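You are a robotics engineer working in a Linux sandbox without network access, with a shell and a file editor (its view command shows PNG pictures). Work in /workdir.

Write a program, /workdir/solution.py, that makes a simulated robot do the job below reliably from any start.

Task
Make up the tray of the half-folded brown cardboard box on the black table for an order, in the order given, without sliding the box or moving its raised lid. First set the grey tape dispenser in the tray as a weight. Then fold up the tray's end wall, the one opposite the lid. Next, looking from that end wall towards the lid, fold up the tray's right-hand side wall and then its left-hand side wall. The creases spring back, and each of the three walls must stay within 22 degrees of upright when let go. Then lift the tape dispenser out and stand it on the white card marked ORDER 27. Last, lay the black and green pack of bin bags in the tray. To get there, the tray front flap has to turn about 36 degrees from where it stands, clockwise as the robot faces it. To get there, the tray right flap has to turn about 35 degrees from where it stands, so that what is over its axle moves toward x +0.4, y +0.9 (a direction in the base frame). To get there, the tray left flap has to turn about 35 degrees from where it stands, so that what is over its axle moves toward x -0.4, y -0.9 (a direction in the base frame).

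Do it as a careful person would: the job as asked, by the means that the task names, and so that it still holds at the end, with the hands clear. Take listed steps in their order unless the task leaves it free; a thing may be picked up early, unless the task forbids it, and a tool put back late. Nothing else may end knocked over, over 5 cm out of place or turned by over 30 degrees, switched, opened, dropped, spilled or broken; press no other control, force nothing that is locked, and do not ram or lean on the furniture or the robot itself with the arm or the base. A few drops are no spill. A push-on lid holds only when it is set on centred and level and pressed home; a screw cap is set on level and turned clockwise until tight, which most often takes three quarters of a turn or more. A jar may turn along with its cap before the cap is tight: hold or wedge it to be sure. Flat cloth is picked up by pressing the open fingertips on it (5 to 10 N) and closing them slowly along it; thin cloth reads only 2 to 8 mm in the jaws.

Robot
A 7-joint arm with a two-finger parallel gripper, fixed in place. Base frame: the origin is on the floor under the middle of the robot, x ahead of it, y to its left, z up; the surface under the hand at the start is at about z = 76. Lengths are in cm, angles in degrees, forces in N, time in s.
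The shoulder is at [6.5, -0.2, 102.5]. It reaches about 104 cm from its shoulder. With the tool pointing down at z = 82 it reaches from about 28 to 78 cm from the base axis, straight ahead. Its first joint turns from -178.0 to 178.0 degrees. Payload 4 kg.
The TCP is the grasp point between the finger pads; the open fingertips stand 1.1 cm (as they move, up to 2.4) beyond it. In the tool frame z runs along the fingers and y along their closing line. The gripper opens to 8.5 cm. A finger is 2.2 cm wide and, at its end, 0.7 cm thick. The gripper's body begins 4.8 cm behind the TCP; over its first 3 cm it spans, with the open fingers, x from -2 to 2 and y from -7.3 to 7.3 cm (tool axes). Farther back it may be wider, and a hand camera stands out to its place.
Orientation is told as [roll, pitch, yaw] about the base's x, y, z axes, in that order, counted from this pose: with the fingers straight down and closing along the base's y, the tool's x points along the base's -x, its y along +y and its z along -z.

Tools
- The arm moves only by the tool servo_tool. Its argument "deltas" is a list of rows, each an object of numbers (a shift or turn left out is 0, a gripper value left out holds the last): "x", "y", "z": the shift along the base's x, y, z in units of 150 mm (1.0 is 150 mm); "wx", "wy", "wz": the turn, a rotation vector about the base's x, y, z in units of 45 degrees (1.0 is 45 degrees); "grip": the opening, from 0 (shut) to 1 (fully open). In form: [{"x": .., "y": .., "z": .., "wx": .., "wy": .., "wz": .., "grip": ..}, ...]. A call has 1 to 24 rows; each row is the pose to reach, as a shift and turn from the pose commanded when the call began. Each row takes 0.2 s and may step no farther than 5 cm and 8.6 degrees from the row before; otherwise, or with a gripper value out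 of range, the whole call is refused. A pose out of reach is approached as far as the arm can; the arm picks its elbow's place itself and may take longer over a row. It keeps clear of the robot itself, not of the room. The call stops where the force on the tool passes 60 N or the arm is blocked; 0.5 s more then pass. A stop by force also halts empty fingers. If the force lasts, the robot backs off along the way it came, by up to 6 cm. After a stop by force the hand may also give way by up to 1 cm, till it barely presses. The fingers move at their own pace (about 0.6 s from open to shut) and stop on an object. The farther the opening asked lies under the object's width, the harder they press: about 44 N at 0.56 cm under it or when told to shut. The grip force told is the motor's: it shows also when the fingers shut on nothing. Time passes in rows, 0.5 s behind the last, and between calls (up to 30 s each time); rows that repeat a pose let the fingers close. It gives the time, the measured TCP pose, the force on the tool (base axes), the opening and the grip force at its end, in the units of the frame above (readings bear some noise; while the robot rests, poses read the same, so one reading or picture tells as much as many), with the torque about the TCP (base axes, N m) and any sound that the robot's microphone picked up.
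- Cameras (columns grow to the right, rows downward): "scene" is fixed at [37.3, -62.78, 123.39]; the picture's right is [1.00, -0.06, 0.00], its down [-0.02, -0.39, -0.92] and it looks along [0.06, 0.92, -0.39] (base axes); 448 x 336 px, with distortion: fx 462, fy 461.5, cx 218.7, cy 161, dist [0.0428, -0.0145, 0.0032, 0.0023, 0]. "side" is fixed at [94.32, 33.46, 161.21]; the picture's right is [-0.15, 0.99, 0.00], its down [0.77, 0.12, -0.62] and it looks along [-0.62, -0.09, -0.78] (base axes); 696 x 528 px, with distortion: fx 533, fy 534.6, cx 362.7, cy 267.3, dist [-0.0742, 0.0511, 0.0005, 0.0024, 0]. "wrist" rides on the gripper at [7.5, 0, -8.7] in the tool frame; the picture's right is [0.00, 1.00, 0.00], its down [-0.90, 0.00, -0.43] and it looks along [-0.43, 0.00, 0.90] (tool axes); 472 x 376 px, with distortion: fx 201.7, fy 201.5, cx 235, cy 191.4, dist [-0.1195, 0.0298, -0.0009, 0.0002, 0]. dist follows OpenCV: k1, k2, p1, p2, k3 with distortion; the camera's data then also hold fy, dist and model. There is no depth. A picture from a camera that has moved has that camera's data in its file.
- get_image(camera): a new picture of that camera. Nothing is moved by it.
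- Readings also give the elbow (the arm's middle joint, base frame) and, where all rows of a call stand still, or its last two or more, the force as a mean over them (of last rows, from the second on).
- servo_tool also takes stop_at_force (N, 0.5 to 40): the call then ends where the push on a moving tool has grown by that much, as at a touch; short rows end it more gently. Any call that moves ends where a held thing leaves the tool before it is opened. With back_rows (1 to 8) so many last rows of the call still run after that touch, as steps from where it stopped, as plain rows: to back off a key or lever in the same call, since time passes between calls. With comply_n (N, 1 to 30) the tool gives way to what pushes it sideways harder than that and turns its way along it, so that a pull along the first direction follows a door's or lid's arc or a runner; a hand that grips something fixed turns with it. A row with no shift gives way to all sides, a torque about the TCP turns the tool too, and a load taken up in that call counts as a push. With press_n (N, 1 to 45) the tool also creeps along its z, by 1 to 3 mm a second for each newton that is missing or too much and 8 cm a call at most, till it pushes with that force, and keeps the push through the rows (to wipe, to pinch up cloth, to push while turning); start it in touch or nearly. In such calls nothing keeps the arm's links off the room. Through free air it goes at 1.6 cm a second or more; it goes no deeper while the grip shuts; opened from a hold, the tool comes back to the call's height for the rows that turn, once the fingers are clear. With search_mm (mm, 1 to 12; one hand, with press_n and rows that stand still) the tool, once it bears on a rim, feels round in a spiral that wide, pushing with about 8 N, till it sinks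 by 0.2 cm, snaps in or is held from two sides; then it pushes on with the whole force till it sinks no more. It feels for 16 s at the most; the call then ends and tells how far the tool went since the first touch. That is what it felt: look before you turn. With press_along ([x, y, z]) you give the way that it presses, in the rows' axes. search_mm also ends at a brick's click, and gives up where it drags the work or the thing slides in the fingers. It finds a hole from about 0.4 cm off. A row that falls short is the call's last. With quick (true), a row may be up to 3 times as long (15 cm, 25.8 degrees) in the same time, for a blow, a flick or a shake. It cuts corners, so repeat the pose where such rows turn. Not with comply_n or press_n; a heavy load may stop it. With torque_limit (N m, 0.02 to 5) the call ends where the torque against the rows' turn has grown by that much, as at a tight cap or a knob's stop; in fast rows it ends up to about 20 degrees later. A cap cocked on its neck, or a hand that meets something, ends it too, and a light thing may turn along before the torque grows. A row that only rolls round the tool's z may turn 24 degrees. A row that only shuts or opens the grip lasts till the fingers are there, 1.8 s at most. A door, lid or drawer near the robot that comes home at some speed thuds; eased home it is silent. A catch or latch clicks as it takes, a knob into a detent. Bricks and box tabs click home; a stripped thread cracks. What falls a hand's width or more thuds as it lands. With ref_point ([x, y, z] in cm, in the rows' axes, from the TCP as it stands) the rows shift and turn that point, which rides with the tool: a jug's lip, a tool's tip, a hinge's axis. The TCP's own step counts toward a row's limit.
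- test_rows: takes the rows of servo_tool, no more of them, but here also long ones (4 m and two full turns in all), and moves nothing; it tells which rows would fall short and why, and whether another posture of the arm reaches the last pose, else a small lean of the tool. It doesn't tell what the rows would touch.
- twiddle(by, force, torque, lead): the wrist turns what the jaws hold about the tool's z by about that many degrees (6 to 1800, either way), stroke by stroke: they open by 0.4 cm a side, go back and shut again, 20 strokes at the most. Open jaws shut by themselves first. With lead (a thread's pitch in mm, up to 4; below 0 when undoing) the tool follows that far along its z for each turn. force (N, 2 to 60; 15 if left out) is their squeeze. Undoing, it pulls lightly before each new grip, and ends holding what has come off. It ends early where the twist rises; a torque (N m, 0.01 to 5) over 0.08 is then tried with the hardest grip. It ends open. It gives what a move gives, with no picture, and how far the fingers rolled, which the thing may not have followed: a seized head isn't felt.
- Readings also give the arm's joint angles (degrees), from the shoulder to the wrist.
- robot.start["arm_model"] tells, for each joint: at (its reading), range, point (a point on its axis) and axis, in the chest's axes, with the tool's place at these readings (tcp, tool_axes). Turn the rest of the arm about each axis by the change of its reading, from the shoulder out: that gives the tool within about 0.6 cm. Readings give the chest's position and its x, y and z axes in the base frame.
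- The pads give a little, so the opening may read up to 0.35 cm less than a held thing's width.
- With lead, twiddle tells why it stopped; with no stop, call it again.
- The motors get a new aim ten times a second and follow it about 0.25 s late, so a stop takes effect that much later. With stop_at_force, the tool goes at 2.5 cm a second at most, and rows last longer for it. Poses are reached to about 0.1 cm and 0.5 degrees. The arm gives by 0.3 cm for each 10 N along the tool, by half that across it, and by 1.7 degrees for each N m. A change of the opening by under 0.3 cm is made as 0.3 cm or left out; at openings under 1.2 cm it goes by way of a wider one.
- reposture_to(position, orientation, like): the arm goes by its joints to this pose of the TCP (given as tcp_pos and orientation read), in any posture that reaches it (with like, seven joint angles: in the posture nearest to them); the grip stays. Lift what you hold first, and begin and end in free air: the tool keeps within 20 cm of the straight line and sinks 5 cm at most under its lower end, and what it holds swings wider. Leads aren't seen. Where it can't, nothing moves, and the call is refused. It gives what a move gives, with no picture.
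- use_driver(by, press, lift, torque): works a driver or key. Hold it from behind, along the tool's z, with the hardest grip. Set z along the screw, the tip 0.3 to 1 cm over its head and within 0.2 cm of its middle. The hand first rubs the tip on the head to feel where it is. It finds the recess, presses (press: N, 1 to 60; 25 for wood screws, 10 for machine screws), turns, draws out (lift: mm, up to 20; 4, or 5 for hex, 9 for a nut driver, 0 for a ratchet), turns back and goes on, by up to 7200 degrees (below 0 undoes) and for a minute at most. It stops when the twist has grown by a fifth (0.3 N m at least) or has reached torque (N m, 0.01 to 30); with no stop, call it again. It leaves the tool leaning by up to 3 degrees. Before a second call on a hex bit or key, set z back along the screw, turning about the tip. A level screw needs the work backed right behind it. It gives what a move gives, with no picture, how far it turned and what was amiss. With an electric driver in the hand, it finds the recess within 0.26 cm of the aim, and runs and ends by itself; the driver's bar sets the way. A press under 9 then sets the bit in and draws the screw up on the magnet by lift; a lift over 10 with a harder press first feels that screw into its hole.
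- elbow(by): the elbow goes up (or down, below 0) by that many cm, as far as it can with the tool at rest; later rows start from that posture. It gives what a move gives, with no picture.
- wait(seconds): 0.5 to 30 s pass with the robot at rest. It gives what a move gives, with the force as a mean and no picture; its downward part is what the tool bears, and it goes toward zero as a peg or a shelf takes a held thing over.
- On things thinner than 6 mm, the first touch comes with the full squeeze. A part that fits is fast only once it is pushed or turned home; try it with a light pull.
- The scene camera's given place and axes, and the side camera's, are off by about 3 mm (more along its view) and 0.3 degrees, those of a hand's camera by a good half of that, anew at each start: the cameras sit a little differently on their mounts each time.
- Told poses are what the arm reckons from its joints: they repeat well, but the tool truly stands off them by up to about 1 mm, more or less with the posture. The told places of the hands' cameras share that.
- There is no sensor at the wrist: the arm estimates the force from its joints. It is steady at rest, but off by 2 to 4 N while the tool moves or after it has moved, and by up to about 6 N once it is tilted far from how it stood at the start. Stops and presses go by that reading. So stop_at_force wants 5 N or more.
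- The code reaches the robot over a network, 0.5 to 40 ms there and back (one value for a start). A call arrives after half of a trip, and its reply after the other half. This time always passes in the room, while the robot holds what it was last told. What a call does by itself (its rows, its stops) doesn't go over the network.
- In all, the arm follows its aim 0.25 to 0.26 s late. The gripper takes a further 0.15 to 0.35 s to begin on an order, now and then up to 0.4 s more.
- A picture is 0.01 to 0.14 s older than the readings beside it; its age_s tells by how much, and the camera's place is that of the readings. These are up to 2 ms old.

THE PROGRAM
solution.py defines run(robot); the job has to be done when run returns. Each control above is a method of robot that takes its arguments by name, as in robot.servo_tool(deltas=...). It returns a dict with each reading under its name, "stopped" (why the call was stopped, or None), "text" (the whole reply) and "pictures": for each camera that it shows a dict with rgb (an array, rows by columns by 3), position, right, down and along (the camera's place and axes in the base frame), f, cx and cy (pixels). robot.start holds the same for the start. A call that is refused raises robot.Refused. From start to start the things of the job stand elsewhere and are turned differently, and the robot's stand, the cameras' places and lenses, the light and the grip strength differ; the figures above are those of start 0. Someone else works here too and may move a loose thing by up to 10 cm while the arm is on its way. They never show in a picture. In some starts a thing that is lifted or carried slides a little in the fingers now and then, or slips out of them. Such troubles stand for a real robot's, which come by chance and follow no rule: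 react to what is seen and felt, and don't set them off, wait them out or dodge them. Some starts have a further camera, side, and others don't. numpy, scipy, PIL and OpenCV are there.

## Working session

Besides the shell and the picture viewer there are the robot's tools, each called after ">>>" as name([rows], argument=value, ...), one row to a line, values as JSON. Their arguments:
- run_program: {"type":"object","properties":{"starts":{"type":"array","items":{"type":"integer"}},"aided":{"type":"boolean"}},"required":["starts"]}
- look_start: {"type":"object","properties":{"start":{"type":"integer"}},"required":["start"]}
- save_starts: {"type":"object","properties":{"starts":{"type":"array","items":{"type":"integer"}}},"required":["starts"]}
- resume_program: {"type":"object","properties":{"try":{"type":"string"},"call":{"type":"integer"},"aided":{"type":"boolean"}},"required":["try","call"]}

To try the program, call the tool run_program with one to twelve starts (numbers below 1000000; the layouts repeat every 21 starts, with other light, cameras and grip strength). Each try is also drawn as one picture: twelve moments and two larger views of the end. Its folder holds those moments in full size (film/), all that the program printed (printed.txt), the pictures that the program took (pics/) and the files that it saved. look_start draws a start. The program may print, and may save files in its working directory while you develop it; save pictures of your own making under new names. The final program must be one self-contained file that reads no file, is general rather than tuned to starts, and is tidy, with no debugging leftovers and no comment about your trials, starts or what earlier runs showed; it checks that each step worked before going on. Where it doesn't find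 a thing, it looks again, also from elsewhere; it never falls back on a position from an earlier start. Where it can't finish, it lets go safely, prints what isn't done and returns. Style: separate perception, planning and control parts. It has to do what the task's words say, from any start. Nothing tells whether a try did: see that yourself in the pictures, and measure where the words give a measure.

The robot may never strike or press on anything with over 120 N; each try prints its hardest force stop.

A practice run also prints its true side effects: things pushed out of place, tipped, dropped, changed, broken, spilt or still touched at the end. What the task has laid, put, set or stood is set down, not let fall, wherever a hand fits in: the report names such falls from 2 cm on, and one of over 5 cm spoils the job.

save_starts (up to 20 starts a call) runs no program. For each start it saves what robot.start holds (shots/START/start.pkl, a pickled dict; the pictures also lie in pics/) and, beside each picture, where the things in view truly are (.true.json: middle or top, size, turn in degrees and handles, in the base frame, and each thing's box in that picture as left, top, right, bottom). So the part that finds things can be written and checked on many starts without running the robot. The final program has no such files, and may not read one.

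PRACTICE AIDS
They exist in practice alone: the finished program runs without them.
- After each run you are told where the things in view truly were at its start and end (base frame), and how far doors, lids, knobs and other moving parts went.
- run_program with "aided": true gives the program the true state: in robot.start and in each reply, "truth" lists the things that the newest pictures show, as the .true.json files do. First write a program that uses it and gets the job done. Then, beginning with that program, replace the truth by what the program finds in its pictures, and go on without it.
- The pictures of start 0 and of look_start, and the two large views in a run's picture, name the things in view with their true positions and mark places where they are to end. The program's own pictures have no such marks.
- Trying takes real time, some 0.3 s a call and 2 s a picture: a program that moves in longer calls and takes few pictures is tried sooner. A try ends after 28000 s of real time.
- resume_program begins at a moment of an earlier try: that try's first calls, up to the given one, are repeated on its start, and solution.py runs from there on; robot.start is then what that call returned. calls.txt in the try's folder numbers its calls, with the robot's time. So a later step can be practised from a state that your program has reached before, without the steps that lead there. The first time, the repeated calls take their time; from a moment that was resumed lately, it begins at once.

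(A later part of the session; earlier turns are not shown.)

View /workdir/view/a.png

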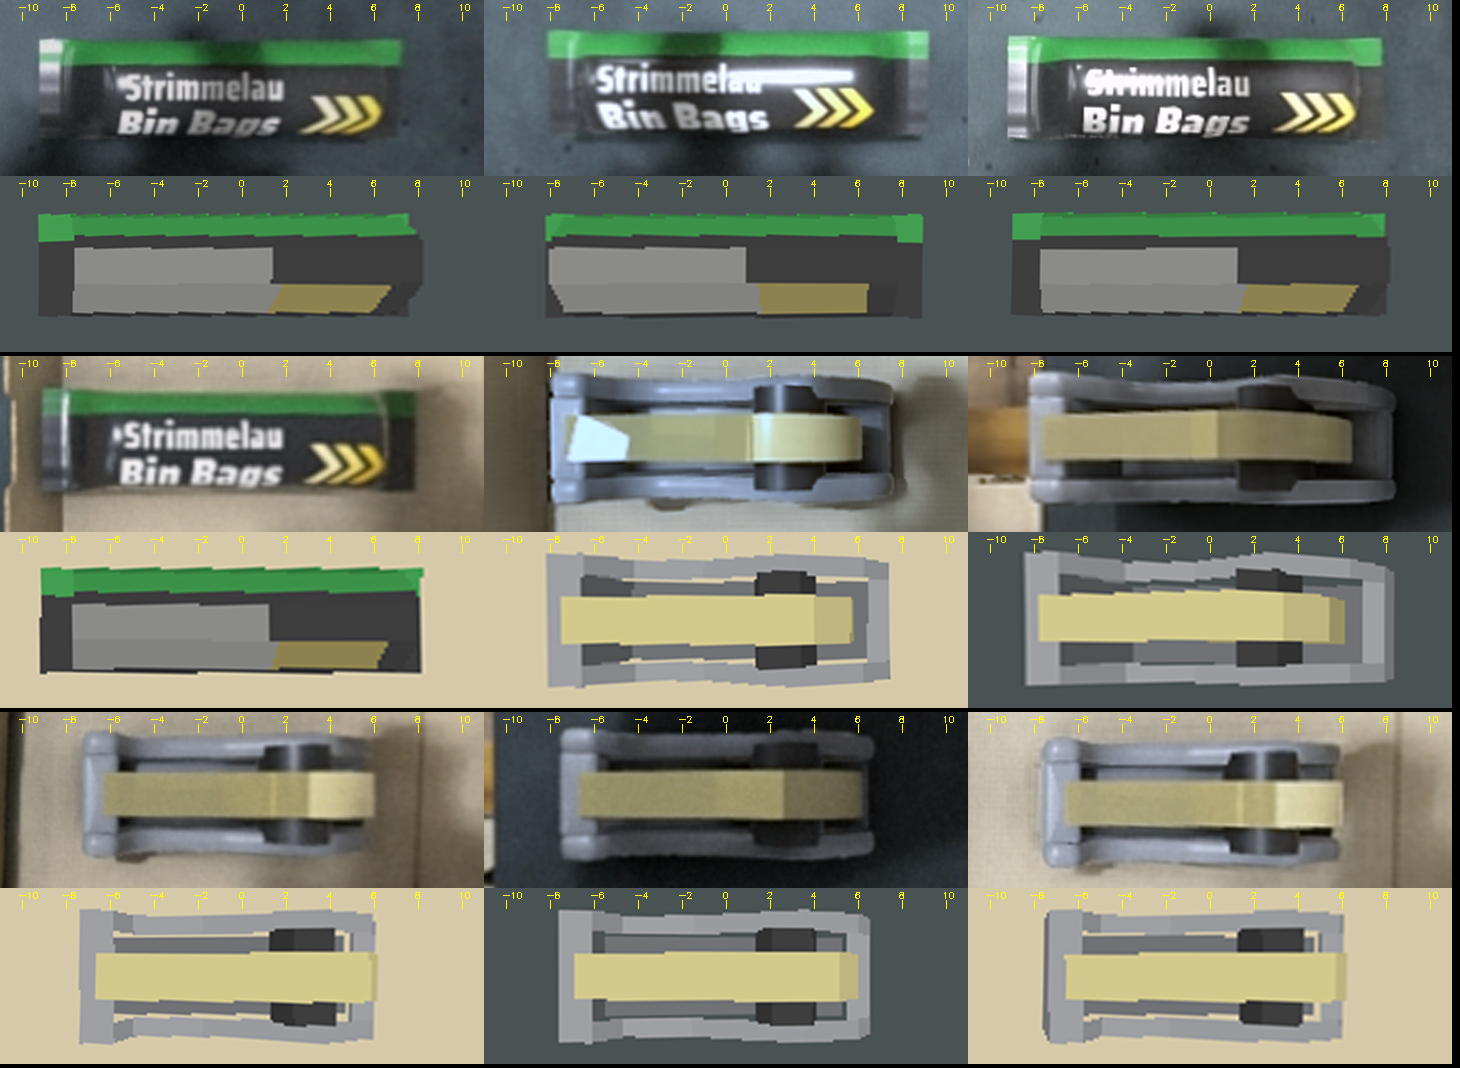

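```bash
cd /workdir; wc -l dev/s*.py; cat dev/s0_head.py dev/s1_perception.py
```

```text
   245 dev/s0_head.py
   328 dev/s1_perception.py
   258 dev/s2_planning.py
    86 dev/s3_control.py
   269 dev/s4_job.py
    12 dev/sheet.py
  1186 dev/sol.py
  2384 total
"""Make up the tray of a half-folded cardboard box and pack it.

The tape dispenser goes into the tray as a weight, the end wall and the two
side walls are folded up, the dispenser goes onto the order card and the pack
of bin bags into the tray.

Parts: shapes of the things, perception, planning, control, and the job.
Lengths are in cm and angles in degrees, in the robot's base frame unless a
thing's own frame is named.
"""
import copy
import itertools
from dataclasses import dataclass, replace
from functools import cached_property, partial

import cv2
import numpy as np
from scipy.spatial import cKDTree
from scipy.spatial.transform import Rotation

TABLE_Z = 76.0
UP = np.array([0.0, 0.0, 1.0])


def turn(axis, degrees):
    """The rotation matrix for a turn about a unit axis."""
    return Rotation.from_rotvec(np.asarray(axis, float) * degrees, degrees=True).as_matrix()


def heading(degrees):
    """The level unit vector with this bearing."""
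    return np.array([np.cos(np.radians(degrees)), np.sin(np.radians(degrees)), 0.0])


def wrap(degrees, period=360.0):
    return (degrees + period / 2) % period - period / 2


def square_grid(half_width, step):
    """Level offsets that fill a square."""
    steps = step * np.arange(-round(half_width / step), round(half_width / step) + 1)
    return np.array([(x, y, 0.0) for x in steps for y in steps])


class Mishap(Exception):
    """Something went wrong that another try may put right."""


class Failure(Exception):
    """The job cannot go on."""


# =============================================================================
# Shapes of the things
# =============================================================================

TABLE = (74, 83, 84)
BEIGE = (213, 201, 169)
BROWN = (160, 126, 94)
WHITE = (235, 235, 235)
GREY = (158, 160, 163)
SHADE = (112, 114, 117)
DARK = (62, 62, 63)
TAPE = (212, 202, 142)
GREEN = (66, 158, 80)
PRINT = (140, 140, 138)
YELLOW = (152, 140, 85)


class Shape:
    """Flat, convex, four-cornered faces, each with a colour for its front and its back."""

    def __init__(self, faces):
        self.corners = np.array([face[0] for face in faces], float)
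        c = self.corners
        normals = np.cross(c[:, 2] - c[:, 0], c[:, 3] - c[:, 1])
        self.normals = normals / np.linalg.norm(normals, axis=1, keepdims=True)
        self.inwards = np.cross(self.normals[:, None], np.roll(c, -1, axis=1) - c)
        shade = 0.72 + 0.28 * np.abs(self.normals[:, 2, None, None])
        self.colours = shade * np.array([(face[1], face[-1]) for face in faces], float)

    def cast(self, origin, rays):
        """How far each ray goes to the shape (inf if it misses), and the colour it meets."""
        facing = rays @ self.normals.T
        offset = np.sum(self.normals * (self.corners[:, 0] - origin), axis=1)
        length = offset / np.where(np.abs(facing) < 1e-9, 1e-9, facing)
        hit = length > 0
        for k in range(4):
            inwards = self.inwards[:, k]
            inside = np.sum(inwards * (origin - self.corners[:, k]), axis=1)
            hit &= inside + length * (rays @ inwards.T) >= 0
        length = np.where(hit, length, np.inf)
        rows, nearest = np.arange(len(rays)), length.argmin(axis=1)
        back = (facing[rows, nearest] > 0).astype(int)
        return length[rows, nearest], self.colours[nearest, back]

    @cached_property
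    def cloud(self):
        """Points spread closely over the faces."""
        points = []
        for a, b, c, d in self.corners:
            across, along = (int(np.linalg.norm(side) / 0.7) + 2 for side in (b - a, d - a))
            points.append(np.linspace(np.linspace(a, b, across), np.linspace(d, c, across), along).reshape(-1, 3))
        return np.vstack(points)


def band(profile, y0, y1, colour):
    """The faces swept by an (x, z) profile from y0 to y1."""
    return [([(a[0], y0, a[1]), (b[0], y0, b[1]), (b[0], y1, b[1]), (a[0], y1, a[1])], colour)
            for a, b in zip(profile, profile[1:])]


def dispenser_shape():
    """x runs from the cutter to the roll."""
    cheek = [(-7.4, 5.5), (-6.0, 5.5), (-4.8, 3.3), (-1.5, 3.3), (3.3, 5.5), (6.2, 4.0), (7.4, 2.2)]
    roll = [(2.8 + 3.1 * np.cos(a), 4.2 + 3.1 * np.sin(a)) for a in np.radians([-20, 20, 60, 105])]
    faces = band([(-7.4, 0), (-7.4, 5.5), (-5.9, 5.5)], -2.9, 2.9, GREY)
    faces += band([(7.4, 0), (7.4, 2.2), (6.3, 2.2)], -2.9, 2.9, GREY)
    faces += band([(-5.9, 5.5), (-5.9, 1.5), (6.3, 1.5)], -2.0, 2.0, SHADE)
    faces += band([(1.3, 4.4), (1.8, 5.7), (3.6, 5.7), (4.1, 4.4)], -2.1, 2.1, DARK)
    faces += band(roll + [(-6.7, 5.6)], -1.0, 1.0, TAPE)
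    for side in (-1, 1):
        faces += band(cheek, 2.0 * side, 2.9 * side, GREY)
        y = 2.9 * side
        faces += [([(a[0], y, 0), (b[0], y, 0), (b[0], y, b[1]), (a[0], y, a[1])], GREY)
                  for a, b in zip(cheek, cheek[1:])]
        faces += [([(x, side, z) for x, z in roll], TAPE),
                  ([(x, side, z) for x, z in (roll[3], (0.0, 5.0), (0.3, 3.0), roll[0])], TAPE)]
    return Shape(faces)


def pack_shape(roll):
    """A round pack along x with flat sealed ends, rolled about its axis by `roll`."""
    def arc(*angles):
        return [(2.55 * np.sin(a), 2.55 * np.cos(a)) for a in np.radians(angles)]

    prints = [(arc(-90, -62), [(-7.7, 7.7, DARK)]),
              (arc(-62, -20), [(-7.7, 1.5, PRINT), (1.5, 6.4, YELLOW), (6.4, 7.7, DARK)]),
              (arc(-20, 16), [(-7.7, 1.0, PRINT), (1.0, 7.7, DARK)]),
              (arc(16, 30), [(-7.7, 7.7, DARK)]),
              (arc(30, 60), [(-7.7, 7.7, GREEN)]),
              (arc(60, 90), [(-7.7, 7.7, GREEN)]),
              ([(-2.55, 0.02), (1.2, 0.02)], [(-9.3, 9.3, DARK)]),
              ([(1.2, 0.02), (2.55, 0.02)], [(-9.3, 9.3, GREEN)])]
    return Shape([(np.array([(x0, *a), (x1, *a), (x1, *b), (x0, *b)]) @ turn((1, 0, 0), roll + half).T + 2.65 * UP,
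                   colour) for half in (0, 180) for (a, b), spans in prints for x0, x1, colour in spans])


def card_shape():
    return Shape(band([(-6.35, 0.2), (6.35, 0.2)], -3.8, 3.8, WHITE))


@dataclass(frozen=True)
class Wall:
    """A wall of the tray in the box's frame: x points to the lid, y to the left."""
    name: str
    bearing: float      # of the level direction out of the tray
    crease: float       # how far the crease is from the tray's middle
    height: float
    rim: tuple          # the straight stretches of the top edge, along the crease

    def point(self, along, up, angle):
        """A point of the wall when it is folded `angle` up from flat."""
        out = self.crease + up * np.cos(np.radians(angle))
        return (heading(self.bearing) * out + heading(self.bearing + 90) * along
                + UP * (0.1 + up * np.sin(np.radians(angle))))


WALLS = (Wall("end wall", 180.0, 11.65, 5.75, ((-10.0, -2.6), (2.6, 10.0))),
         Wall("right-hand wall", -90.0, 10.6, 5.6, ((-7.3, 8.2),)),
         Wall("left-hand wall", 90.0, 10.6, 5.6, ((-8.2, 7.3),)))
HALF_FOLDED = (54.0, 55.0, 55.0)
TRAY_FLOOR = 0.2
# The raised lid's left-hand side: the foot and top of its back, the top and foot of its rim.
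LID_SIDE = np.array([(17.9, 11.4, 0.1), (21.05, 11.4, 22.8), (15.6, 13.1, 24.6), (12.2, 13.1, 0.6)])
LID_TOP = 25.3


def box_shape(angles):
    """The box with its walls at these angles. A face's front is the inside of the box."""
    left, right = LID_SIDE, LID_SIDE * (1, -1, 1)
    brim = np.array([(15.6, 11.2, LID_TOP), (15.6, -11.2, LID_TOP)])
    faces = [[(-11.65, -10.6, 0.2), (17.9, -10.6, 0.2), (17.9, 10.6, 0.2), (-11.65, 10.6, 0.2)],
             [right[0], right[1], left[1], left[0]], left, right[::-1],
             [left[1], right[1], brim[1], brim[0]]]
    for wall, angle in zip(WALLS, angles):
        low, high = {180.0: (-10.3, 10.3), -90.0: (-11.2, 9.0), 90.0: (-9.0, 11.2)}[wall.bearing]
        half = max(-low, high)
        faces.append([wall.point(half, 0, angle), wall.point(-half, 0, angle),
                      wall.point(low, wall.height, angle), wall.point(high, wall.height, angle)])
    return Shape([(corners, BEIGE, BROWN) for corners in faces])


@dataclass(frozen=True)
class Kind:
    """A sort of thing: its looks, its size and the scale of the detail that shows it."""
    name: str
    shapes: tuple       # the ways in which it may look
    size: tuple
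    grain: float
    period: float = 360.0


BOX = Kind("box", (box_shape(HALF_FOLDED),), (23.3, 21.2, 5.8), 2.4)
CARD = Kind("order card", (card_shape(),), (12.7, 7.6, 0.2), 1.0, 180.0)
DISPENSER = Kind("tape dispenser", (dispenser_shape(),), (15.0, 5.8, 7.2), 0.8)
PACK = Kind("pack of bin bags", tuple(pack_shape(r) for r in range(0, 180, 30)), (19.0, 5.0, 5.2), 0.9)


@dataclass(frozen=True, eq=False)
class Thing:
    """A thing at a place: `position` is the middle of its underside."""
    kind: Kind
    shape: Shape
    position: np.ndarray
    yaw: float
    score: float = 0.0
    angles: tuple = HALF_FOLDED

    @property
    def axes(self):
        return turn(UP, self.yaw)

    def to_base(self, points):
        return self.position + np.asarray(points, float) @ self.axes.T

    def to_own(self, points):
        return (np.asarray(points, float) - self.position) @ self.axes

    def cast(self, origin, rays):
        return self.shape.cast(self.to_own(origin), rays @ self.axes)

    def with_angles(self, angles):
        return replace(self, angles=tuple(angles), shape=box_shape(angles))

    def footprint(self):
        half = np.array(self.kind.size) / 2
        return self.to_base([half * (x, y, 0) for x in (-1, 1) for y in (-1, 1)])

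    def shift_from(self, other):
        """How far, at the most, a point of this thing is from where it was in `other`."""
        turned = np.radians(abs(wrap(self.yaw - other.yaw, 180.0)))
        return np.linalg.norm((self.position - other.position)[:2]) + turned * self.kind.size[0] / 2


# =============================================================================
# Perception
# =============================================================================

# What the open gripper hides of the wrist picture, in the camera's normalised coordinates.
GRIPPER_OUTLINE = np.array([(-1.3, 0.70), (-0.85, 0.37), (-0.68, 0.40), (-0.43, 0.12), (-0.31, 0.12),
                            (-0.31, 0.27), (-0.39, 0.50), (-0.25, 0.59), (0.25, 0.59), (0.39, 0.50),
                            (0.31, 0.27), (0.31, 0.12), (0.45, 0.12), (0.68, 0.40), (0.85, 0.37),
                            (1.3, 0.70), (1.3, 1.2), (-1.3, 1.2)])
FINGERTIP_ROW = 0.12


def colour_features(rgb):
    """Lightness, warmth and greenness; the last two hardly change with the shading."""
< truncated lines 299-335 >
...elf.usable.shape
        pixels = np.stack(np.meshgrid(np.arange(1.5, width, 4), np.arange(1.5, height, 4)), axis=-1)
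        flat = cv2.undistortPoints(((pixels - self.centre) / self.focal).reshape(-1, 1, 2), np.eye(3), self.dist)
        rays = np.c_[flat[:, 0], np.ones(len(flat))] @ self.axes
        covered = np.zeros(len(rays), bool)
        for thing in things:
            if thing:
                covered |= np.isfinite(thing.cast(self.origin, rays)[0])
        covered = cv2.resize(covered.reshape(pixels.shape[:2]).astype(np.uint8), (width, height))
        other = copy.copy(self)
        other.usable = self.usable * (1 - cv2.dilate(covered, np.ones((7, 7), np.uint8)))
        return other

    def project(self, points):
        """The pixels of points; what is behind the camera or far off its axis lands outside."""
        x, y, z = np.moveaxis(((points - self.origin) @ self.axes.T).astype(np.float32), -1, 0)
        k1, k2, p1, p2, k3 = (float(k) for k in self.dist)
        x, y = x / np.maximum(z, 0.01), y / np.maximum(z, 0.01)
        r2 = np.minimum(x * x + y * y, 3.5)
        scale = 1 + r2 * (k1 + r2 * (k2 + r2 * k3))
        xd = x * scale + 2 * p1 * x * y + p2 * (r2 + 2 * x * x)
        yd = y * scale + 2 * p2 * x * y + p1 * (r2 + 2 * y * y)
        pixels = np.stack([xd, yd], axis=-1) * self.focal + self.centre
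        return np.where(((z > 1) & (r2 < 3.5))[..., None], pixels, -100).astype(np.float32)

    def pixels_per_cm(self, point):
        return self.focal[0] / np.linalg.norm(point - self.origin)

    def read(self, pixels, blur):
        """The features at a 2-D array of pixels, blurred by so many pixels, and their usability."""
        level = int(round(2 * np.log2(max(blur, 0.5))))
        if level not in self._blurred:
            self._blurred[level] = colour_features(cv2.GaussianBlur(self.rgb, (0, 0), 2 ** (level / 2)))
        return (cv2.remap(self._blurred[level], pixels, None, cv2.INTER_LINEAR),
                cv2.remap(self.usable, pixels, None, cv2.INTER_NEAREST).astype(np.float32))


class Template:
    """How a thing and a rim of ground round it look from one view, as points in its own frame."""

    def __init__(self, view, thing, ground, spacing):
        corners = thing.to_base(thing.shape.corners.reshape(-1, 3))
        middle = (corners.min(axis=0) + corners.max(axis=0)) / 2
        distance = np.linalg.norm(middle - view.origin)
        along = (middle - view.origin) / distance
        right = np.cross(along, view.axes[1])
        right /= np.linalg.norm(right)
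        plane = np.array([right, np.cross(along, right)])
        seen = corners - view.origin
        outline = seen @ plane.T * (distance / np.maximum(seen @ along, 0.4 * distance))[:, None]
        rim = max(1, round(1.6 * thing.kind.grain / spacing))
        steps = [np.arange(low - (rim + 0.37) * spacing, high + rim * spacing, spacing)
                 for low, high in zip(outline.min(axis=0), outline.max(axis=0))]
        grid = np.stack(np.meshgrid(*steps), axis=-1)
        rays = along * distance + grid.reshape(-1, 2) @ plane
        length, colours = thing.cast(view.origin, rays)
        hit = np.isfinite(length)
        near = cv2.dilate(hit.reshape(grid.shape[:2]).astype(np.uint8), np.ones((3, 3), np.uint8), iterations=rim)
        keep = near.ravel() > 0
        length = np.where(hit, length, (thing.position[2] - view.origin[2]) / np.minimum(rays[:, 2], -0.1))
        self.points = thing.to_own(view.origin + rays[keep] * length[keep, None])
        self.features = colour_features(np.where(hit[:, None], colours, ground)[keep])
        self.blur = 0.5 * spacing * view.pixels_per_cm(middle)
        self.view = view

    def scores(self, positions, yaw):
        """The correlation with the picture at each position, less where much is hidden."""
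        points = self.points @ turn(UP, yaw).T + positions[:, None]
        seen, weight = self.view.read(self.view.project(points), self.blur)
        count = weight.sum(axis=1) + 1e-6
        seen = seen * weight[..., None]
        seen_sum, own_sum = np.einsum("pnc->pc", seen), weight @ self.features
        both = np.einsum("pnc,nc->p", seen, self.features) - (seen_sum * own_sum).sum(axis=1) / count
        seen_spread = np.einsum("pnc,pnc->p", seen, seen) - (seen_sum ** 2).sum(axis=1) / count
        own_spread = weight @ (self.features ** 2).sum(axis=1) - (own_sum ** 2).sum(axis=1) / count
        tint = ((seen_sum - own_sum)[:, 1:] ** 2).sum(axis=1) / count
        seen_spread = np.maximum(seen_spread, 0) + 0.5 * tint + count * 0.02 ** 2
        own_spread = np.maximum(own_spread, 0) + count * 0.02 ** 2
        correlation = both / (0.5 * np.sqrt(seen_spread * own_spread) + 0.25 * (seen_spread + own_spread))
        return correlation * np.clip(count / len(self.points) / 0.5, 0, 1)


def refine(view, thing, ground):
    """Slide and turn a thing to where it matches the picture best."""
    for share in (1.0, 0.5, 0.25, 0.12):
        step = share * thing.kind.grain
        template = Template(view, thing, ground, max(share, 0.45) * thing.kind.grain)
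        for _ in range(4):
            positions = thing.position + square_grid(2 * step, step)
            yaws = thing.yaw + np.degrees(2.5 * step / thing.kind.size[0]) * np.arange(-1, 2)
            scores = np.array([template.scores(positions, yaw) for yaw in yaws])
            i, j = np.unravel_index(scores.argmax(), scores.shape)
            thing = replace(thing, position=positions[j], yaw=wrap(yaws[i]), score=float(scores[i, j]))
            if (i, j) == (1, len(positions) // 2):
                break
    return thing


def best_look(view, thing, ground):
    """Refine a thing in the one of its looks that suits the picture best."""
    if len(thing.kind.shapes) == 1:
        return refine(view, thing, ground)
    looks = [replace(thing, shape=shape, yaw=thing.yaw + half_turn)
             for shape in thing.kind.shapes for half_turn in (0, 180)]
    positions = thing.position + square_grid(2.0, 0.5)
    rated = []
    for look in looks:
        scores = Template(view, look, ground, thing.kind.grain).scores(positions, look.yaw)
        rated.append(replace(look, position=positions[scores.argmax()], score=float(scores.max())))
    rated.sort(key=lambda look: -look.score)
    return max((refine(view, look, ground) for look in rated[:3]), key=lambda look: look.score)


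def search(view, kind, middle, radius, ground, allowed=None, shapes=None):
    """The best match for a kind of thing, in any yaw, within a square round `middle`."""
    step = 1.5 * kind.grain
    tile = min(radius, 14.0)
    found = []
    for centre in middle + square_grid(radius - tile, 2 * tile):
        positions = centre + square_grid(tile, step)
        shown = view.read(view.project(positions[None] + UP * kind.size[2] / 2), 0)[1][0] > 0
        positions = positions[shown & allowed(positions) if allowed else shown]
        if not len(positions):
            continue
        for shape, yaw in itertools.product(shapes or kind.shapes[::2], np.arange(0, kind.period, 15.0)):
            thing = Thing(kind, shape, positions.mean(axis=0), yaw)
            scores = Template(view, thing, ground, 1.2 * kind.grain).scores(positions, yaw)
            found.append(replace(thing, position=positions[scores.argmax()], score=float(scores.max())))
    distinct = []
    for thing in sorted(found, key=lambda thing: -thing.score):
        if len(distinct) < 5 and all(np.linalg.norm(thing.position - other.position) > 3 * step
                                     or abs(wrap(thing.yaw - other.yaw, kind.period)) > 35 for other in distinct):
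            distinct.append(thing)
    refined = [refine(view, thing, ground) for thing in distinct]
    return best_look(view, max(refined, key=lambda thing: thing.score), ground) if refined else None


class Edges:
    """Points on straight edges of the box, each with the picture's direction across its edge."""

    def __init__(self, view, box, lines, hide=True):
        starts, ends = np.array(lines, float).transpose(1, 0, 2)
        share = np.linspace(0.04, 0.96, 16)[None, :, None]
        points = (starts[:, None] + share * (ends - starts)[:, None]).reshape(-1, 3)
        ahead = points + np.repeat(ends - starts, share.size, axis=0) * 0.02
        rays = box.to_base(points) - view.origin
        free = box.cast(view.origin, rays)[0] > 1 - 0.6 / np.linalg.norm(rays, axis=1)
        keep = free if hide else np.ones(len(points), bool)
        along = view.project(box.to_base(ahead[keep])) - view.project(box.to_base(points[keep]))
        self.across = along[:, ::-1] * (1, -1) / (np.linalg.norm(along, axis=1, keepdims=True) + 1e-6)
        self.points, self.view = points[keep], view

    def profiles(self, points, width):
        """The features on one side of, on, and on the other side of each point, and their usability."""
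        pixels = self.view.project(points)
        reads = [self.view.read((pixels + side * width * self.across).astype(np.float32), 0.45 * width)
                 for side in (-1, 0, 1)]
        return reads[0][0], reads[1][0], reads[2][0], reads[0][1] * reads[2][1]

    def scores(self, positions, yaw, width):
        """How much of the edges shows as a step or a dark line, for the box at each position."""
        before, on, after, weight = self.profiles(self.points @ turn(UP, yaw).T + positions[:, None], width)
        step = np.linalg.norm(after - before, axis=-1)
        line = np.maximum(np.minimum(before[..., 0], after[..., 0]) - on[..., 0], 0)
        strength = step + 6 * line
        return (weight * strength / (strength + 0.06)).sum(axis=1) / (weight.sum(axis=1) + 15)


def rim_lines(wall, angle):
    return [(wall.point(a, wall.height, angle), wall.point(b, wall.height, angle)) for a, b in wall.rim]


def box_edges(view, box, unknown=None):
    """The edges that tell the box's place: all but those of the wall whose angle is unknown.

    The crease of a folded wall is left out too, as it lies in that wall's shadow.
    """
    left, right = LID_SIDE, LID_SIDE * (1, -1, 1)
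    lines = [((x, y, TRAY_FLOOR), (x, 0, TRAY_FLOOR)) for x in (11.65, 17.8) for y in (-10, 10)]
    lines += [(left[2], left[3]), (right[2], right[3])]
    for wall, angle in zip(WALLS, box.angles):
        if wall is not unknown:
            lines += rim_lines(wall, angle)
            if angle < 65:
                lines += [(wall.point(end, 0.1, 90), wall.point(0, 0.1, 90)) for end in (-10, 10)]
    return Edges(view, box, lines)


def fit_box(view, box, unknown=None):
    """Place the box exactly by its edges; its height takes up the camera's error along its view."""
    edges = box_edges(view, box, unknown)
    if len(edges.points) < 40:
        return replace(box, score=0.0)
    scale = view.pixels_per_cm(box.position)
    heights = TABLE_Z + np.arange(-0.75, 0.8, 0.15)
    for half_width, step, yaw_step, turns in ((1.8, 0.2, 0.8, 6), (0.4, 0.1, 0.3, 2), (0.15, 0.05, 0.15, 2)):
        positions = box.position + square_grid(half_width, step)
        if step < 0.2:
            positions = np.array([(x, y, z) for x, y, _ in positions for z in heights])
        yaws = box.yaw + yaw_step * np.arange(-turns, turns + 1)
        scores = np.array([edges.scores(positions, yaw, max(1.5, 1.5 * step * scale)) for yaw in yaws])
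        i, j = np.unravel_index(scores.argmax(), scores.shape)
        box = replace(box, position=positions[j], yaw=wrap(yaws[i]), score=float(scores[i, j]))
    return box


def wall_angle(view, box, wall):
    """A wall's angle from where its rim shows, seen from over the tray; None if it does not show."""
    camera = box.to_own(view.origin)
    edge_on = np.degrees(np.arctan2(camera[2], camera @ heading(wall.bearing) - wall.crease))
    angles = np.arange(45.0, min(edge_on, 130.0), 0.5)
    if not len(angles):
        return None
    edges = Edges(view, box, rim_lines(wall, 80.0), hide=False)
    offsets = np.array([wall.point(0, wall.height, a) - wall.point(0, wall.height, 80.0) for a in angles])
    points = box.to_base(edges.points + offsets[:, None])
    before, _, after, weight = edges.profiles(points, 1.5)
    outwards = view.project(points + 0.3 * heading(box.yaw + wall.bearing)) - view.project(points)
    drop = (before - after)[..., :2].sum(axis=-1) * np.sign((outwards * edges.across).sum(axis=-1))
    scores = (weight * drop / (np.abs(drop) + 0.25)).sum(axis=1) / (weight.sum(axis=1) + 3)
    return float(angles[scores.argmax()]) if scores.max() > 0.15 else None


def on_table(point):
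    return np.array([point[0], point[1], TABLE_Z])


def within_reach(positions):
    distance = np.hypot(positions[:, 0], positions[:, 1])
    return (distance > 25) & (distance < 100) & (positions[:, 0] > 0)


def in_tray(box, positions):
    x, y, _ = box.to_own(positions).T
    return (x > -11) & (x < 16) & (np.abs(y) < 10)


def shows_plainly(view, thing):
    template = Template(view, thing, TABLE, thing.kind.grain)
    return template.scores(thing.position + square_grid(1.0, 0.5), thing.yaw).max() > 0.6


def find_box(view, known, middle, radius, unknown=None):
    """The box near `middle`, placed by its edges and scored by them; None if it is not there."""
    view = view.without(known.get(DISPENSER), known.get(PACK))
    last = known.get(BOX)
    angles = last.angles if last else HALF_FOLDED
    rough = search(view, BOX, on_table(middle), radius, TABLE, within_reach, (box_shape(angles),))
    guesses = [rough.with_angles(angles)] if rough and rough.score > 0.4 else []
    fits = [fit_box(view, guess, unknown) for guess in guesses + ([last] if last else [])]
    return max(fits, key=lambda box: box.score, default=None)


def find(view, kind, known, middle, radius):
    """The best match for a thing near `middle`, on the table or in the tray, or None.

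    `known` holds the things as they were last seen, by kind.
    """
    if kind is BOX:
        return find_box(view, known, middle, radius)
    box, last = known.get(BOX), known.get(kind)
    others = [thing for other, thing in known.items() if other not in (kind, BOX)
              and (other is not CARD or shows_plainly(view, thing))]
    view = view.without(*others)

    def outside(positions):
        return within_reach(positions) & ~(in_tray(box, positions) if box else np.False_)

    places = [(view.without(box), TABLE, on_table(middle), radius, outside)]
    if box and kind is not CARD and np.linalg.norm((box.position - middle)[:2]) < radius + 12:
        places.append((view, BEIGE, on_table(box.position) + TRAY_FLOOR * UP, 13.0, partial(in_tray, box)))
    found = []
    for part, ground, centre, reach, allowed in places:
        found.append(search(part, kind, centre, reach, ground, allowed))
        if last and allowed(last.position[None])[0]:
            found.append(refine(part, last, ground))
    return max(filter(None, found), key=lambda thing: thing.score, default=None)
```

```bash
cd /workdir; cat dev/s2_planning.py
```

```text
# =============================================================================
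# Planning
# =============================================================================
# A pose of the tool is an array [x, y, z, yaw, lean]. At no yaw and lean the
# fingers point straight down and close along the base's y. Lean tips the hand
# about its closing line, so a held thing stays level while only the yaw changes.

FINGERS_DOWN = np.diag([-1.0, 1.0, -1.0])
SHOULDER = np.array([6.0, 0.0, 102.5])
HAND_LENGTH = 30.9          # from the wrist's centre to the TCP
ARM_LENGTH = 73.3           # from the shoulder to the wrist's centre, stretched
TWIST_LIMIT = 170.0         # of the last joint, either way
FULL_GAP = 8.5
SHUT_TIP = 2.4              # how far the shut fingertips stand beyond the TCP
FINGER_HALF = 1.05          # from between the shut fingers to the middle of a wall that they touch
WRIST_CAMERA = np.array([7.5, 0.0, -8.7])
SIGHT_LINE = np.array([-0.28, 0.0, 0.96])   # in which the wrist camera sees most, in tool axes

SURVEY_Z = 114.0
GRASP_HEIGHT = 3.0
CARRY_HEIGHT = 9.0          # of a carried thing's underside
PUSH_HEIGHT = 4.2           # of the fingertips on a wall
CLEAR = 2.0                 # the room to keep round the hand where there is a choice
LEANS = (0, 8, -8, 15, -15, 22, -22, 30, -30)


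def tool_axes(poses):
    return Rotation.from_euler("ZY", poses[..., 3:], degrees=True).as_matrix() @ FINGERS_DOWN


def wrist_from_shoulder(poses):
    return poses[..., :3] - HAND_LENGTH * tool_axes(poses)[..., 2] - SHOULDER


def arm_bearing(poses):
    wrist = wrist_from_shoulder(poses)
    return np.degrees(np.arctan2(wrist[..., 1], wrist[..., 0]))


def twist(poses):
    """About where the last joint stands with the elbow up."""
    return poses[..., 3] - arm_bearing(poses) + 180.0


def make_pose(position, yaw, lean=0.0):
    """A pose whose yaw is so counted that no way to it leads over the last joint's end stop."""
    pose = np.array([*position, yaw, lean], float)
    pose[3] += wrap(twist(pose)) - twist(pose)
    return pose


def pose_with(tool_point, point, yaw, lean):
    """The pose that brings a point of the tool to a point in the room."""
    return make_pose(point - tool_axes(np.array([0, 0, 0, yaw, lean], float)) @ tool_point, yaw, lean)


def shifted(pose, offsets):
    """The pose moved by one offset, or by each of several."""
    offsets = np.asarray(offsets, float)
    return pose + np.concatenate([offsets, np.zeros_like(offsets[..., :2])], axis=-1)


def reachable(poses, reserve=1.0):
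    wrist = wrist_from_shoulder(poses)
    return ((np.linalg.norm(wrist, axis=-1) < ARM_LENGTH - reserve)
            & (np.linalg.norm(wrist[..., :2], axis=-1) > 20 + reserve)
            & (np.abs(twist(poses)) < TWIST_LIMIT - 12 * reserve))


def outreach(poses):
    return np.linalg.norm(poses[..., :2] - SHOULDER[:2], axis=-1)


def span(steps):
    """About how far the hand's outer parts move in steps from pose to pose."""
    return np.linalg.norm(steps * (1, 1, 1, 0.15, 0.4), axis=-1)


def hand_spheres(gap):
    """Rows [x, y, z, radius], in tool axes, that cover the hand at this opening."""
    opened = gap / FULL_GAP
    tip = SHUT_TIP - 1.3 * opened ** 2
    spheres = [(8.3, 0, -9.8, 2.6), (5, 0, -12, 2.2), (-5, 0, -9.3, 2.3), (0, 0, -12, 4.3), (0, 0, -15, 4.3)]
    spheres += [(0, 0, z, 4.8) for z in (-19, -23, -27, -31)]
    for side in (-1, 1):
        spheres += [(0, side * (gap / 2 + 0.3), tip - 1.0, 1.0), (0, side * (gap / 2 + 0.7), tip - 3.0, 1.3),
                    (0, side * (3.0 + 2.4 * opened), -4.0, 1.7), (0, side * (4.3 + 0.9 * opened), -6.3, 2.1),
                    (0, side * 2.5, -8, 2.7), (5.6, side * 2.8, -16.5, 2.2)]
    return np.array(spheres, float)


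def loaded_spheres(thing, hold):
    """The spheres of the hand, and of a thing that it grips in the pose `hold`."""
    length, width, height = thing.kind.size
    points = [(x, y, z) for x in np.linspace(-length / 2, length / 2, 9)
              for y in (-width / 2, 0, width / 2) for z in (0, height / 2)]
    points = (thing.to_base(points) - hold[:3]) @ tool_axes(hold)
    return np.vstack([hand_spheres(width), np.c_[points, np.full(len(points), 0.3)]])


class Room:
    """The things that the hand has to keep clear of, but for what lies flat on the table."""

    def __init__(self, things):
        clouds = [thing.to_base(thing.shape.cloud[thing.shape.cloud[:, 2] > 1.0]) for thing in things]
        self.tree = cKDTree(np.vstack([SHOULDER] + clouds))

    def clearance(self, poses, spheres):
        """The least room round the spheres in each pose, counted up to a little over CLEAR."""
        flat = poses.reshape(-1, 5)
        centres = flat[:, None, :3] + spheres[:, :3] @ tool_axes(flat).transpose(0, 2, 1)
        distances = self.tree.query(centres, distance_upper_bound=8.0)[0] - spheres[:, 3]
        return np.minimum(distances.min(axis=1), CLEAR + 1.0).reshape(poses.shape[:-1])

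    def best_leg(self, start, ends, spheres):
        """Of straight legs from a pose, the roomiest short one: its end and its least room."""
        room = self.clearance(np.linspace(start, ends, 7), spheres)
        merit = room.mean(axis=0) - 0.08 * span(ends - ends.mean(axis=0)) - 100 * ~reachable(ends)
        best = merit.argmax()
        return ends[best], room[:, best].min() if reachable(ends[best]) else -np.inf


def plan_path(room, start, goal, spheres, rise_cost):
    """The corners of a clear way to a pose: straight if that will do, else with the least detour.

    Detours away from the robot count as long, for little is known of what stands there.
    """
    first, last = room.clearance(np.array([start, goal]), spheres)
    offsets = np.vstack([square_grid(24, 4) + rise * UP for rise in (0, 4, 10, 18, 26)])
    paths = np.vstack([np.stack(np.broadcast_arrays(start, shifted(start + a * (goal - start), offsets),
                                                    shifted(start + b * (goal - start), offsets), goal), axis=1)
                       for a, b in ((0.5, 0.5), (0.25, 0.75), (0, 0.5), (0.5, 1), (0, 1))])
    costs = (span(np.diff(paths, axis=1)).sum(axis=1) + rise_cost * np.tile(offsets[:, 2], 5)
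             + 3 * outreach(paths).max(axis=1))
    for path in itertools.chain([np.array([start, goal])], paths[costs.argsort()]):
        poses = np.vstack([np.linspace(a, b, int(span(b - a) / 1.2) + 2) for a, b in zip(path, path[1:])])
        needed = np.minimum(np.minimum(first + 0.2 * span(poses - start), last + 0.2 * span(poses - goal)), CLEAR)
        if reachable(poses, 0.0).all() and (room.clearance(poses, spheres) > needed - 0.3).all():
            return [b for a, b in zip(path, path[1:]) if span(b - a) > 0.01]
    raise Mishap("there is no clear way for the hand")


def survey_pose(bearing):
    """High over the lid and near the robot, with the camera looking down and outwards."""
    return make_pose((*(SHOULDER + 42 * heading(bearing))[:2], SURVEY_Z), bearing + 180, 20)


def plan_view(room, now, thing):
    """A pose from which the wrist camera sees a thing well; the box, from over its tray."""
    yaws = thing.yaw + np.arange(0, 360, 180 if thing.kind is BOX else 20)
    poses = np.array([pose_with(WRIST_CAMERA + (31 if thing.kind is BOX else 36) * SIGHT_LINE, thing.position, yaw, lean)
                      for yaw in yaws for lean in LEANS])
    costs = 0.5 * np.abs(poses[:, 4]) - 10 * room.clearance(poses, hand_spheres(FULL_GAP))
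    if thing.kind is BOX:
        costs += 0.2 * np.abs(wrap(poses[:, 3] - thing.yaw))
    else:
        costs += 0.03 * np.abs(poses[:, 3] - now[3]) + 2 * np.maximum(outreach(poses) - 50, 0)
    costs[~reachable(poses)] = np.inf
    if np.isinf(costs.min()):
        raise Mishap(f"the {thing.kind.name} is out of reach")
    return poses[costs.argmin()]


@dataclass(frozen=True, eq=False)
class Access:
    """The way to a thing where it stands: open by `hover` and `near` to `hold`, loaded from there to `lifted`."""
    hover: np.ndarray
    near: np.ndarray
    hold: np.ndarray
    lifted: np.ndarray
    room: float


def plan_access(room, thing, hold):
    if not reachable(hold):
        return Access(hold, hold, hold, hold, -np.inf)
    back, hand = -tool_axes(hold)[:, 2], hand_spheres(FULL_GAP)
    over_top = back / back[2] * (thing.kind.size[2] + 2.0 - GRASP_HEIGHT)
    near, low = room.best_leg(hold, shifted(hold, over_top + np.arange(-4, 5, 2)[:, None] * heading(hold[3])), hand)
    hover, high = room.best_leg(near, shifted(near, 8 * back + square_grid(4, 2)), hand)
    lifted, loaded = room.best_leg(hold, shifted(hold, CARRY_HEIGHT * UP + square_grid(3, 1.5)),
                                   loaded_spheres(thing, hold))
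    return Access(hover, near, hold, lifted, min(low, high, loaded + 1.0))


def access_cost(access, now):
    return 0.01 * abs(access.hold[3] - now[3]) - 3 * min(access.room, CLEAR)


def destination(thing, onto):
    """The thing as it is to stand: in the middle of the tray or of the card, and in line with it."""
    return replace(thing, position=on_table(onto.position) + TRAY_FLOOR * UP, yaw=onto.yaw)


def plan_placing(room, thing, hold, onto):
    """The access to a thing's destination for a hand that grips it in the pose `hold`."""
    accesses = []
    for half_turn in (0, 180):
        placed = replace(destination(thing, onto), yaw=onto.yaw + half_turn)
        pose = make_pose(placed.to_base(thing.to_own(hold[:3])), hold[3] + placed.yaw - thing.yaw, hold[4])
        accesses.append(plan_access(room, placed, pose))
    return min(accesses, key=lambda access: access_cost(access, hold))


def plan_picking(room, now, thing, onto):
    """The access to a thing, in a grasp in which it can also be set down on `onto`."""
    options = []
    for half_turn, lean in itertools.product((0, 180), LEANS):
        pick = plan_access(room, thing, make_pose(thing.position + GRASP_HEIGHT * UP, thing.yaw + half_turn, lean))
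        if pick.room > -0.5:
            place = plan_placing(room, thing, pick.hold, onto)
            if place.room > -0.5:
                options.append((0.1 * abs(lean) + access_cost(pick, now) + access_cost(place, pick.hold), pick))
    if not options:
        raise Mishap(f"there is no room or reach to move the {thing.kind.name}")
    return min(options, key=lambda option: option[0])[1]


def push_stations(wall, angle, inwards):
    """Fingertip places (out from the tray's middle, up) that push a wall to `angle`, from over it on.

    Inwards the fingers rise with the wall's rim, which would catch on them if it had to slide up.
    """
    reached = wall.crease + PUSH_HEIGHT / np.tan(np.radians(angle))
    if inwards:
        upright = wall.crease + FINGER_HALF
        way = [(upright + 5.0, PUSH_HEIGHT - 2.4), (upright + 1.0, PUSH_HEIGHT), (reached + FINGER_HALF, PUSH_HEIGHT)]
    else:
        way = [(wall.crease - 4.0, PUSH_HEIGHT), (reached - FINGER_HALF, PUSH_HEIGHT)]
    start = way[0][0]
    return [(start, 12.0), *way, (start, PUSH_HEIGHT), (start, 12.0)]


def plan_push(room, now, box, wall, angle, inwards):
    """The poses in which the shut fingers push a wall to `angle` and draw back."""
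    hand = hand_spheres(0.0)
    bearing = box.yaw + wall.bearing
    options = []
    for side, lean, along in itertools.product((-90, 90), LEANS, (0, -2.5, 2.5, -5.5, 5.5)):
        middle = on_table(box.position) + along * heading(bearing + 90)
        poses = np.array([pose_with(SHUT_TIP * UP, middle + out * heading(bearing) + up * UP, bearing + side, lean)
                          for out, up in push_stations(wall, angle, inwards)])
        if reachable(poses).all():
            least = min(room.clearance(poses, hand[hand[:, 2] < -3]).min(), room.clearance(poses[1], hand) + 1, CLEAR)
            options.append((0.1 * abs(lean) + 0.4 * abs(along) + 0.01 * abs(poses[0, 3] - now[3]) - 3 * least, poses))
    if not options:
        raise Mishap(f"the {wall.name} is out of reach")
    return min(options, key=lambda option: option[0])[1]


def lies_well(thing, onto):
    """Whether a thing is on the middle of the card, or wholly on the tray's floor."""
    if onto.kind is CARD:
        return bool(np.all(np.abs(onto.to_own(thing.position)[:2]) < (2.5, 1.5)))
    spare = 2.0 if thing.kind is DISPENSER else 0.0
    return bool(np.all(np.abs(onto.to_own(thing.footprint())[:, :2]) < np.array(BOX.size[:2]) / 2 - spare))
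```

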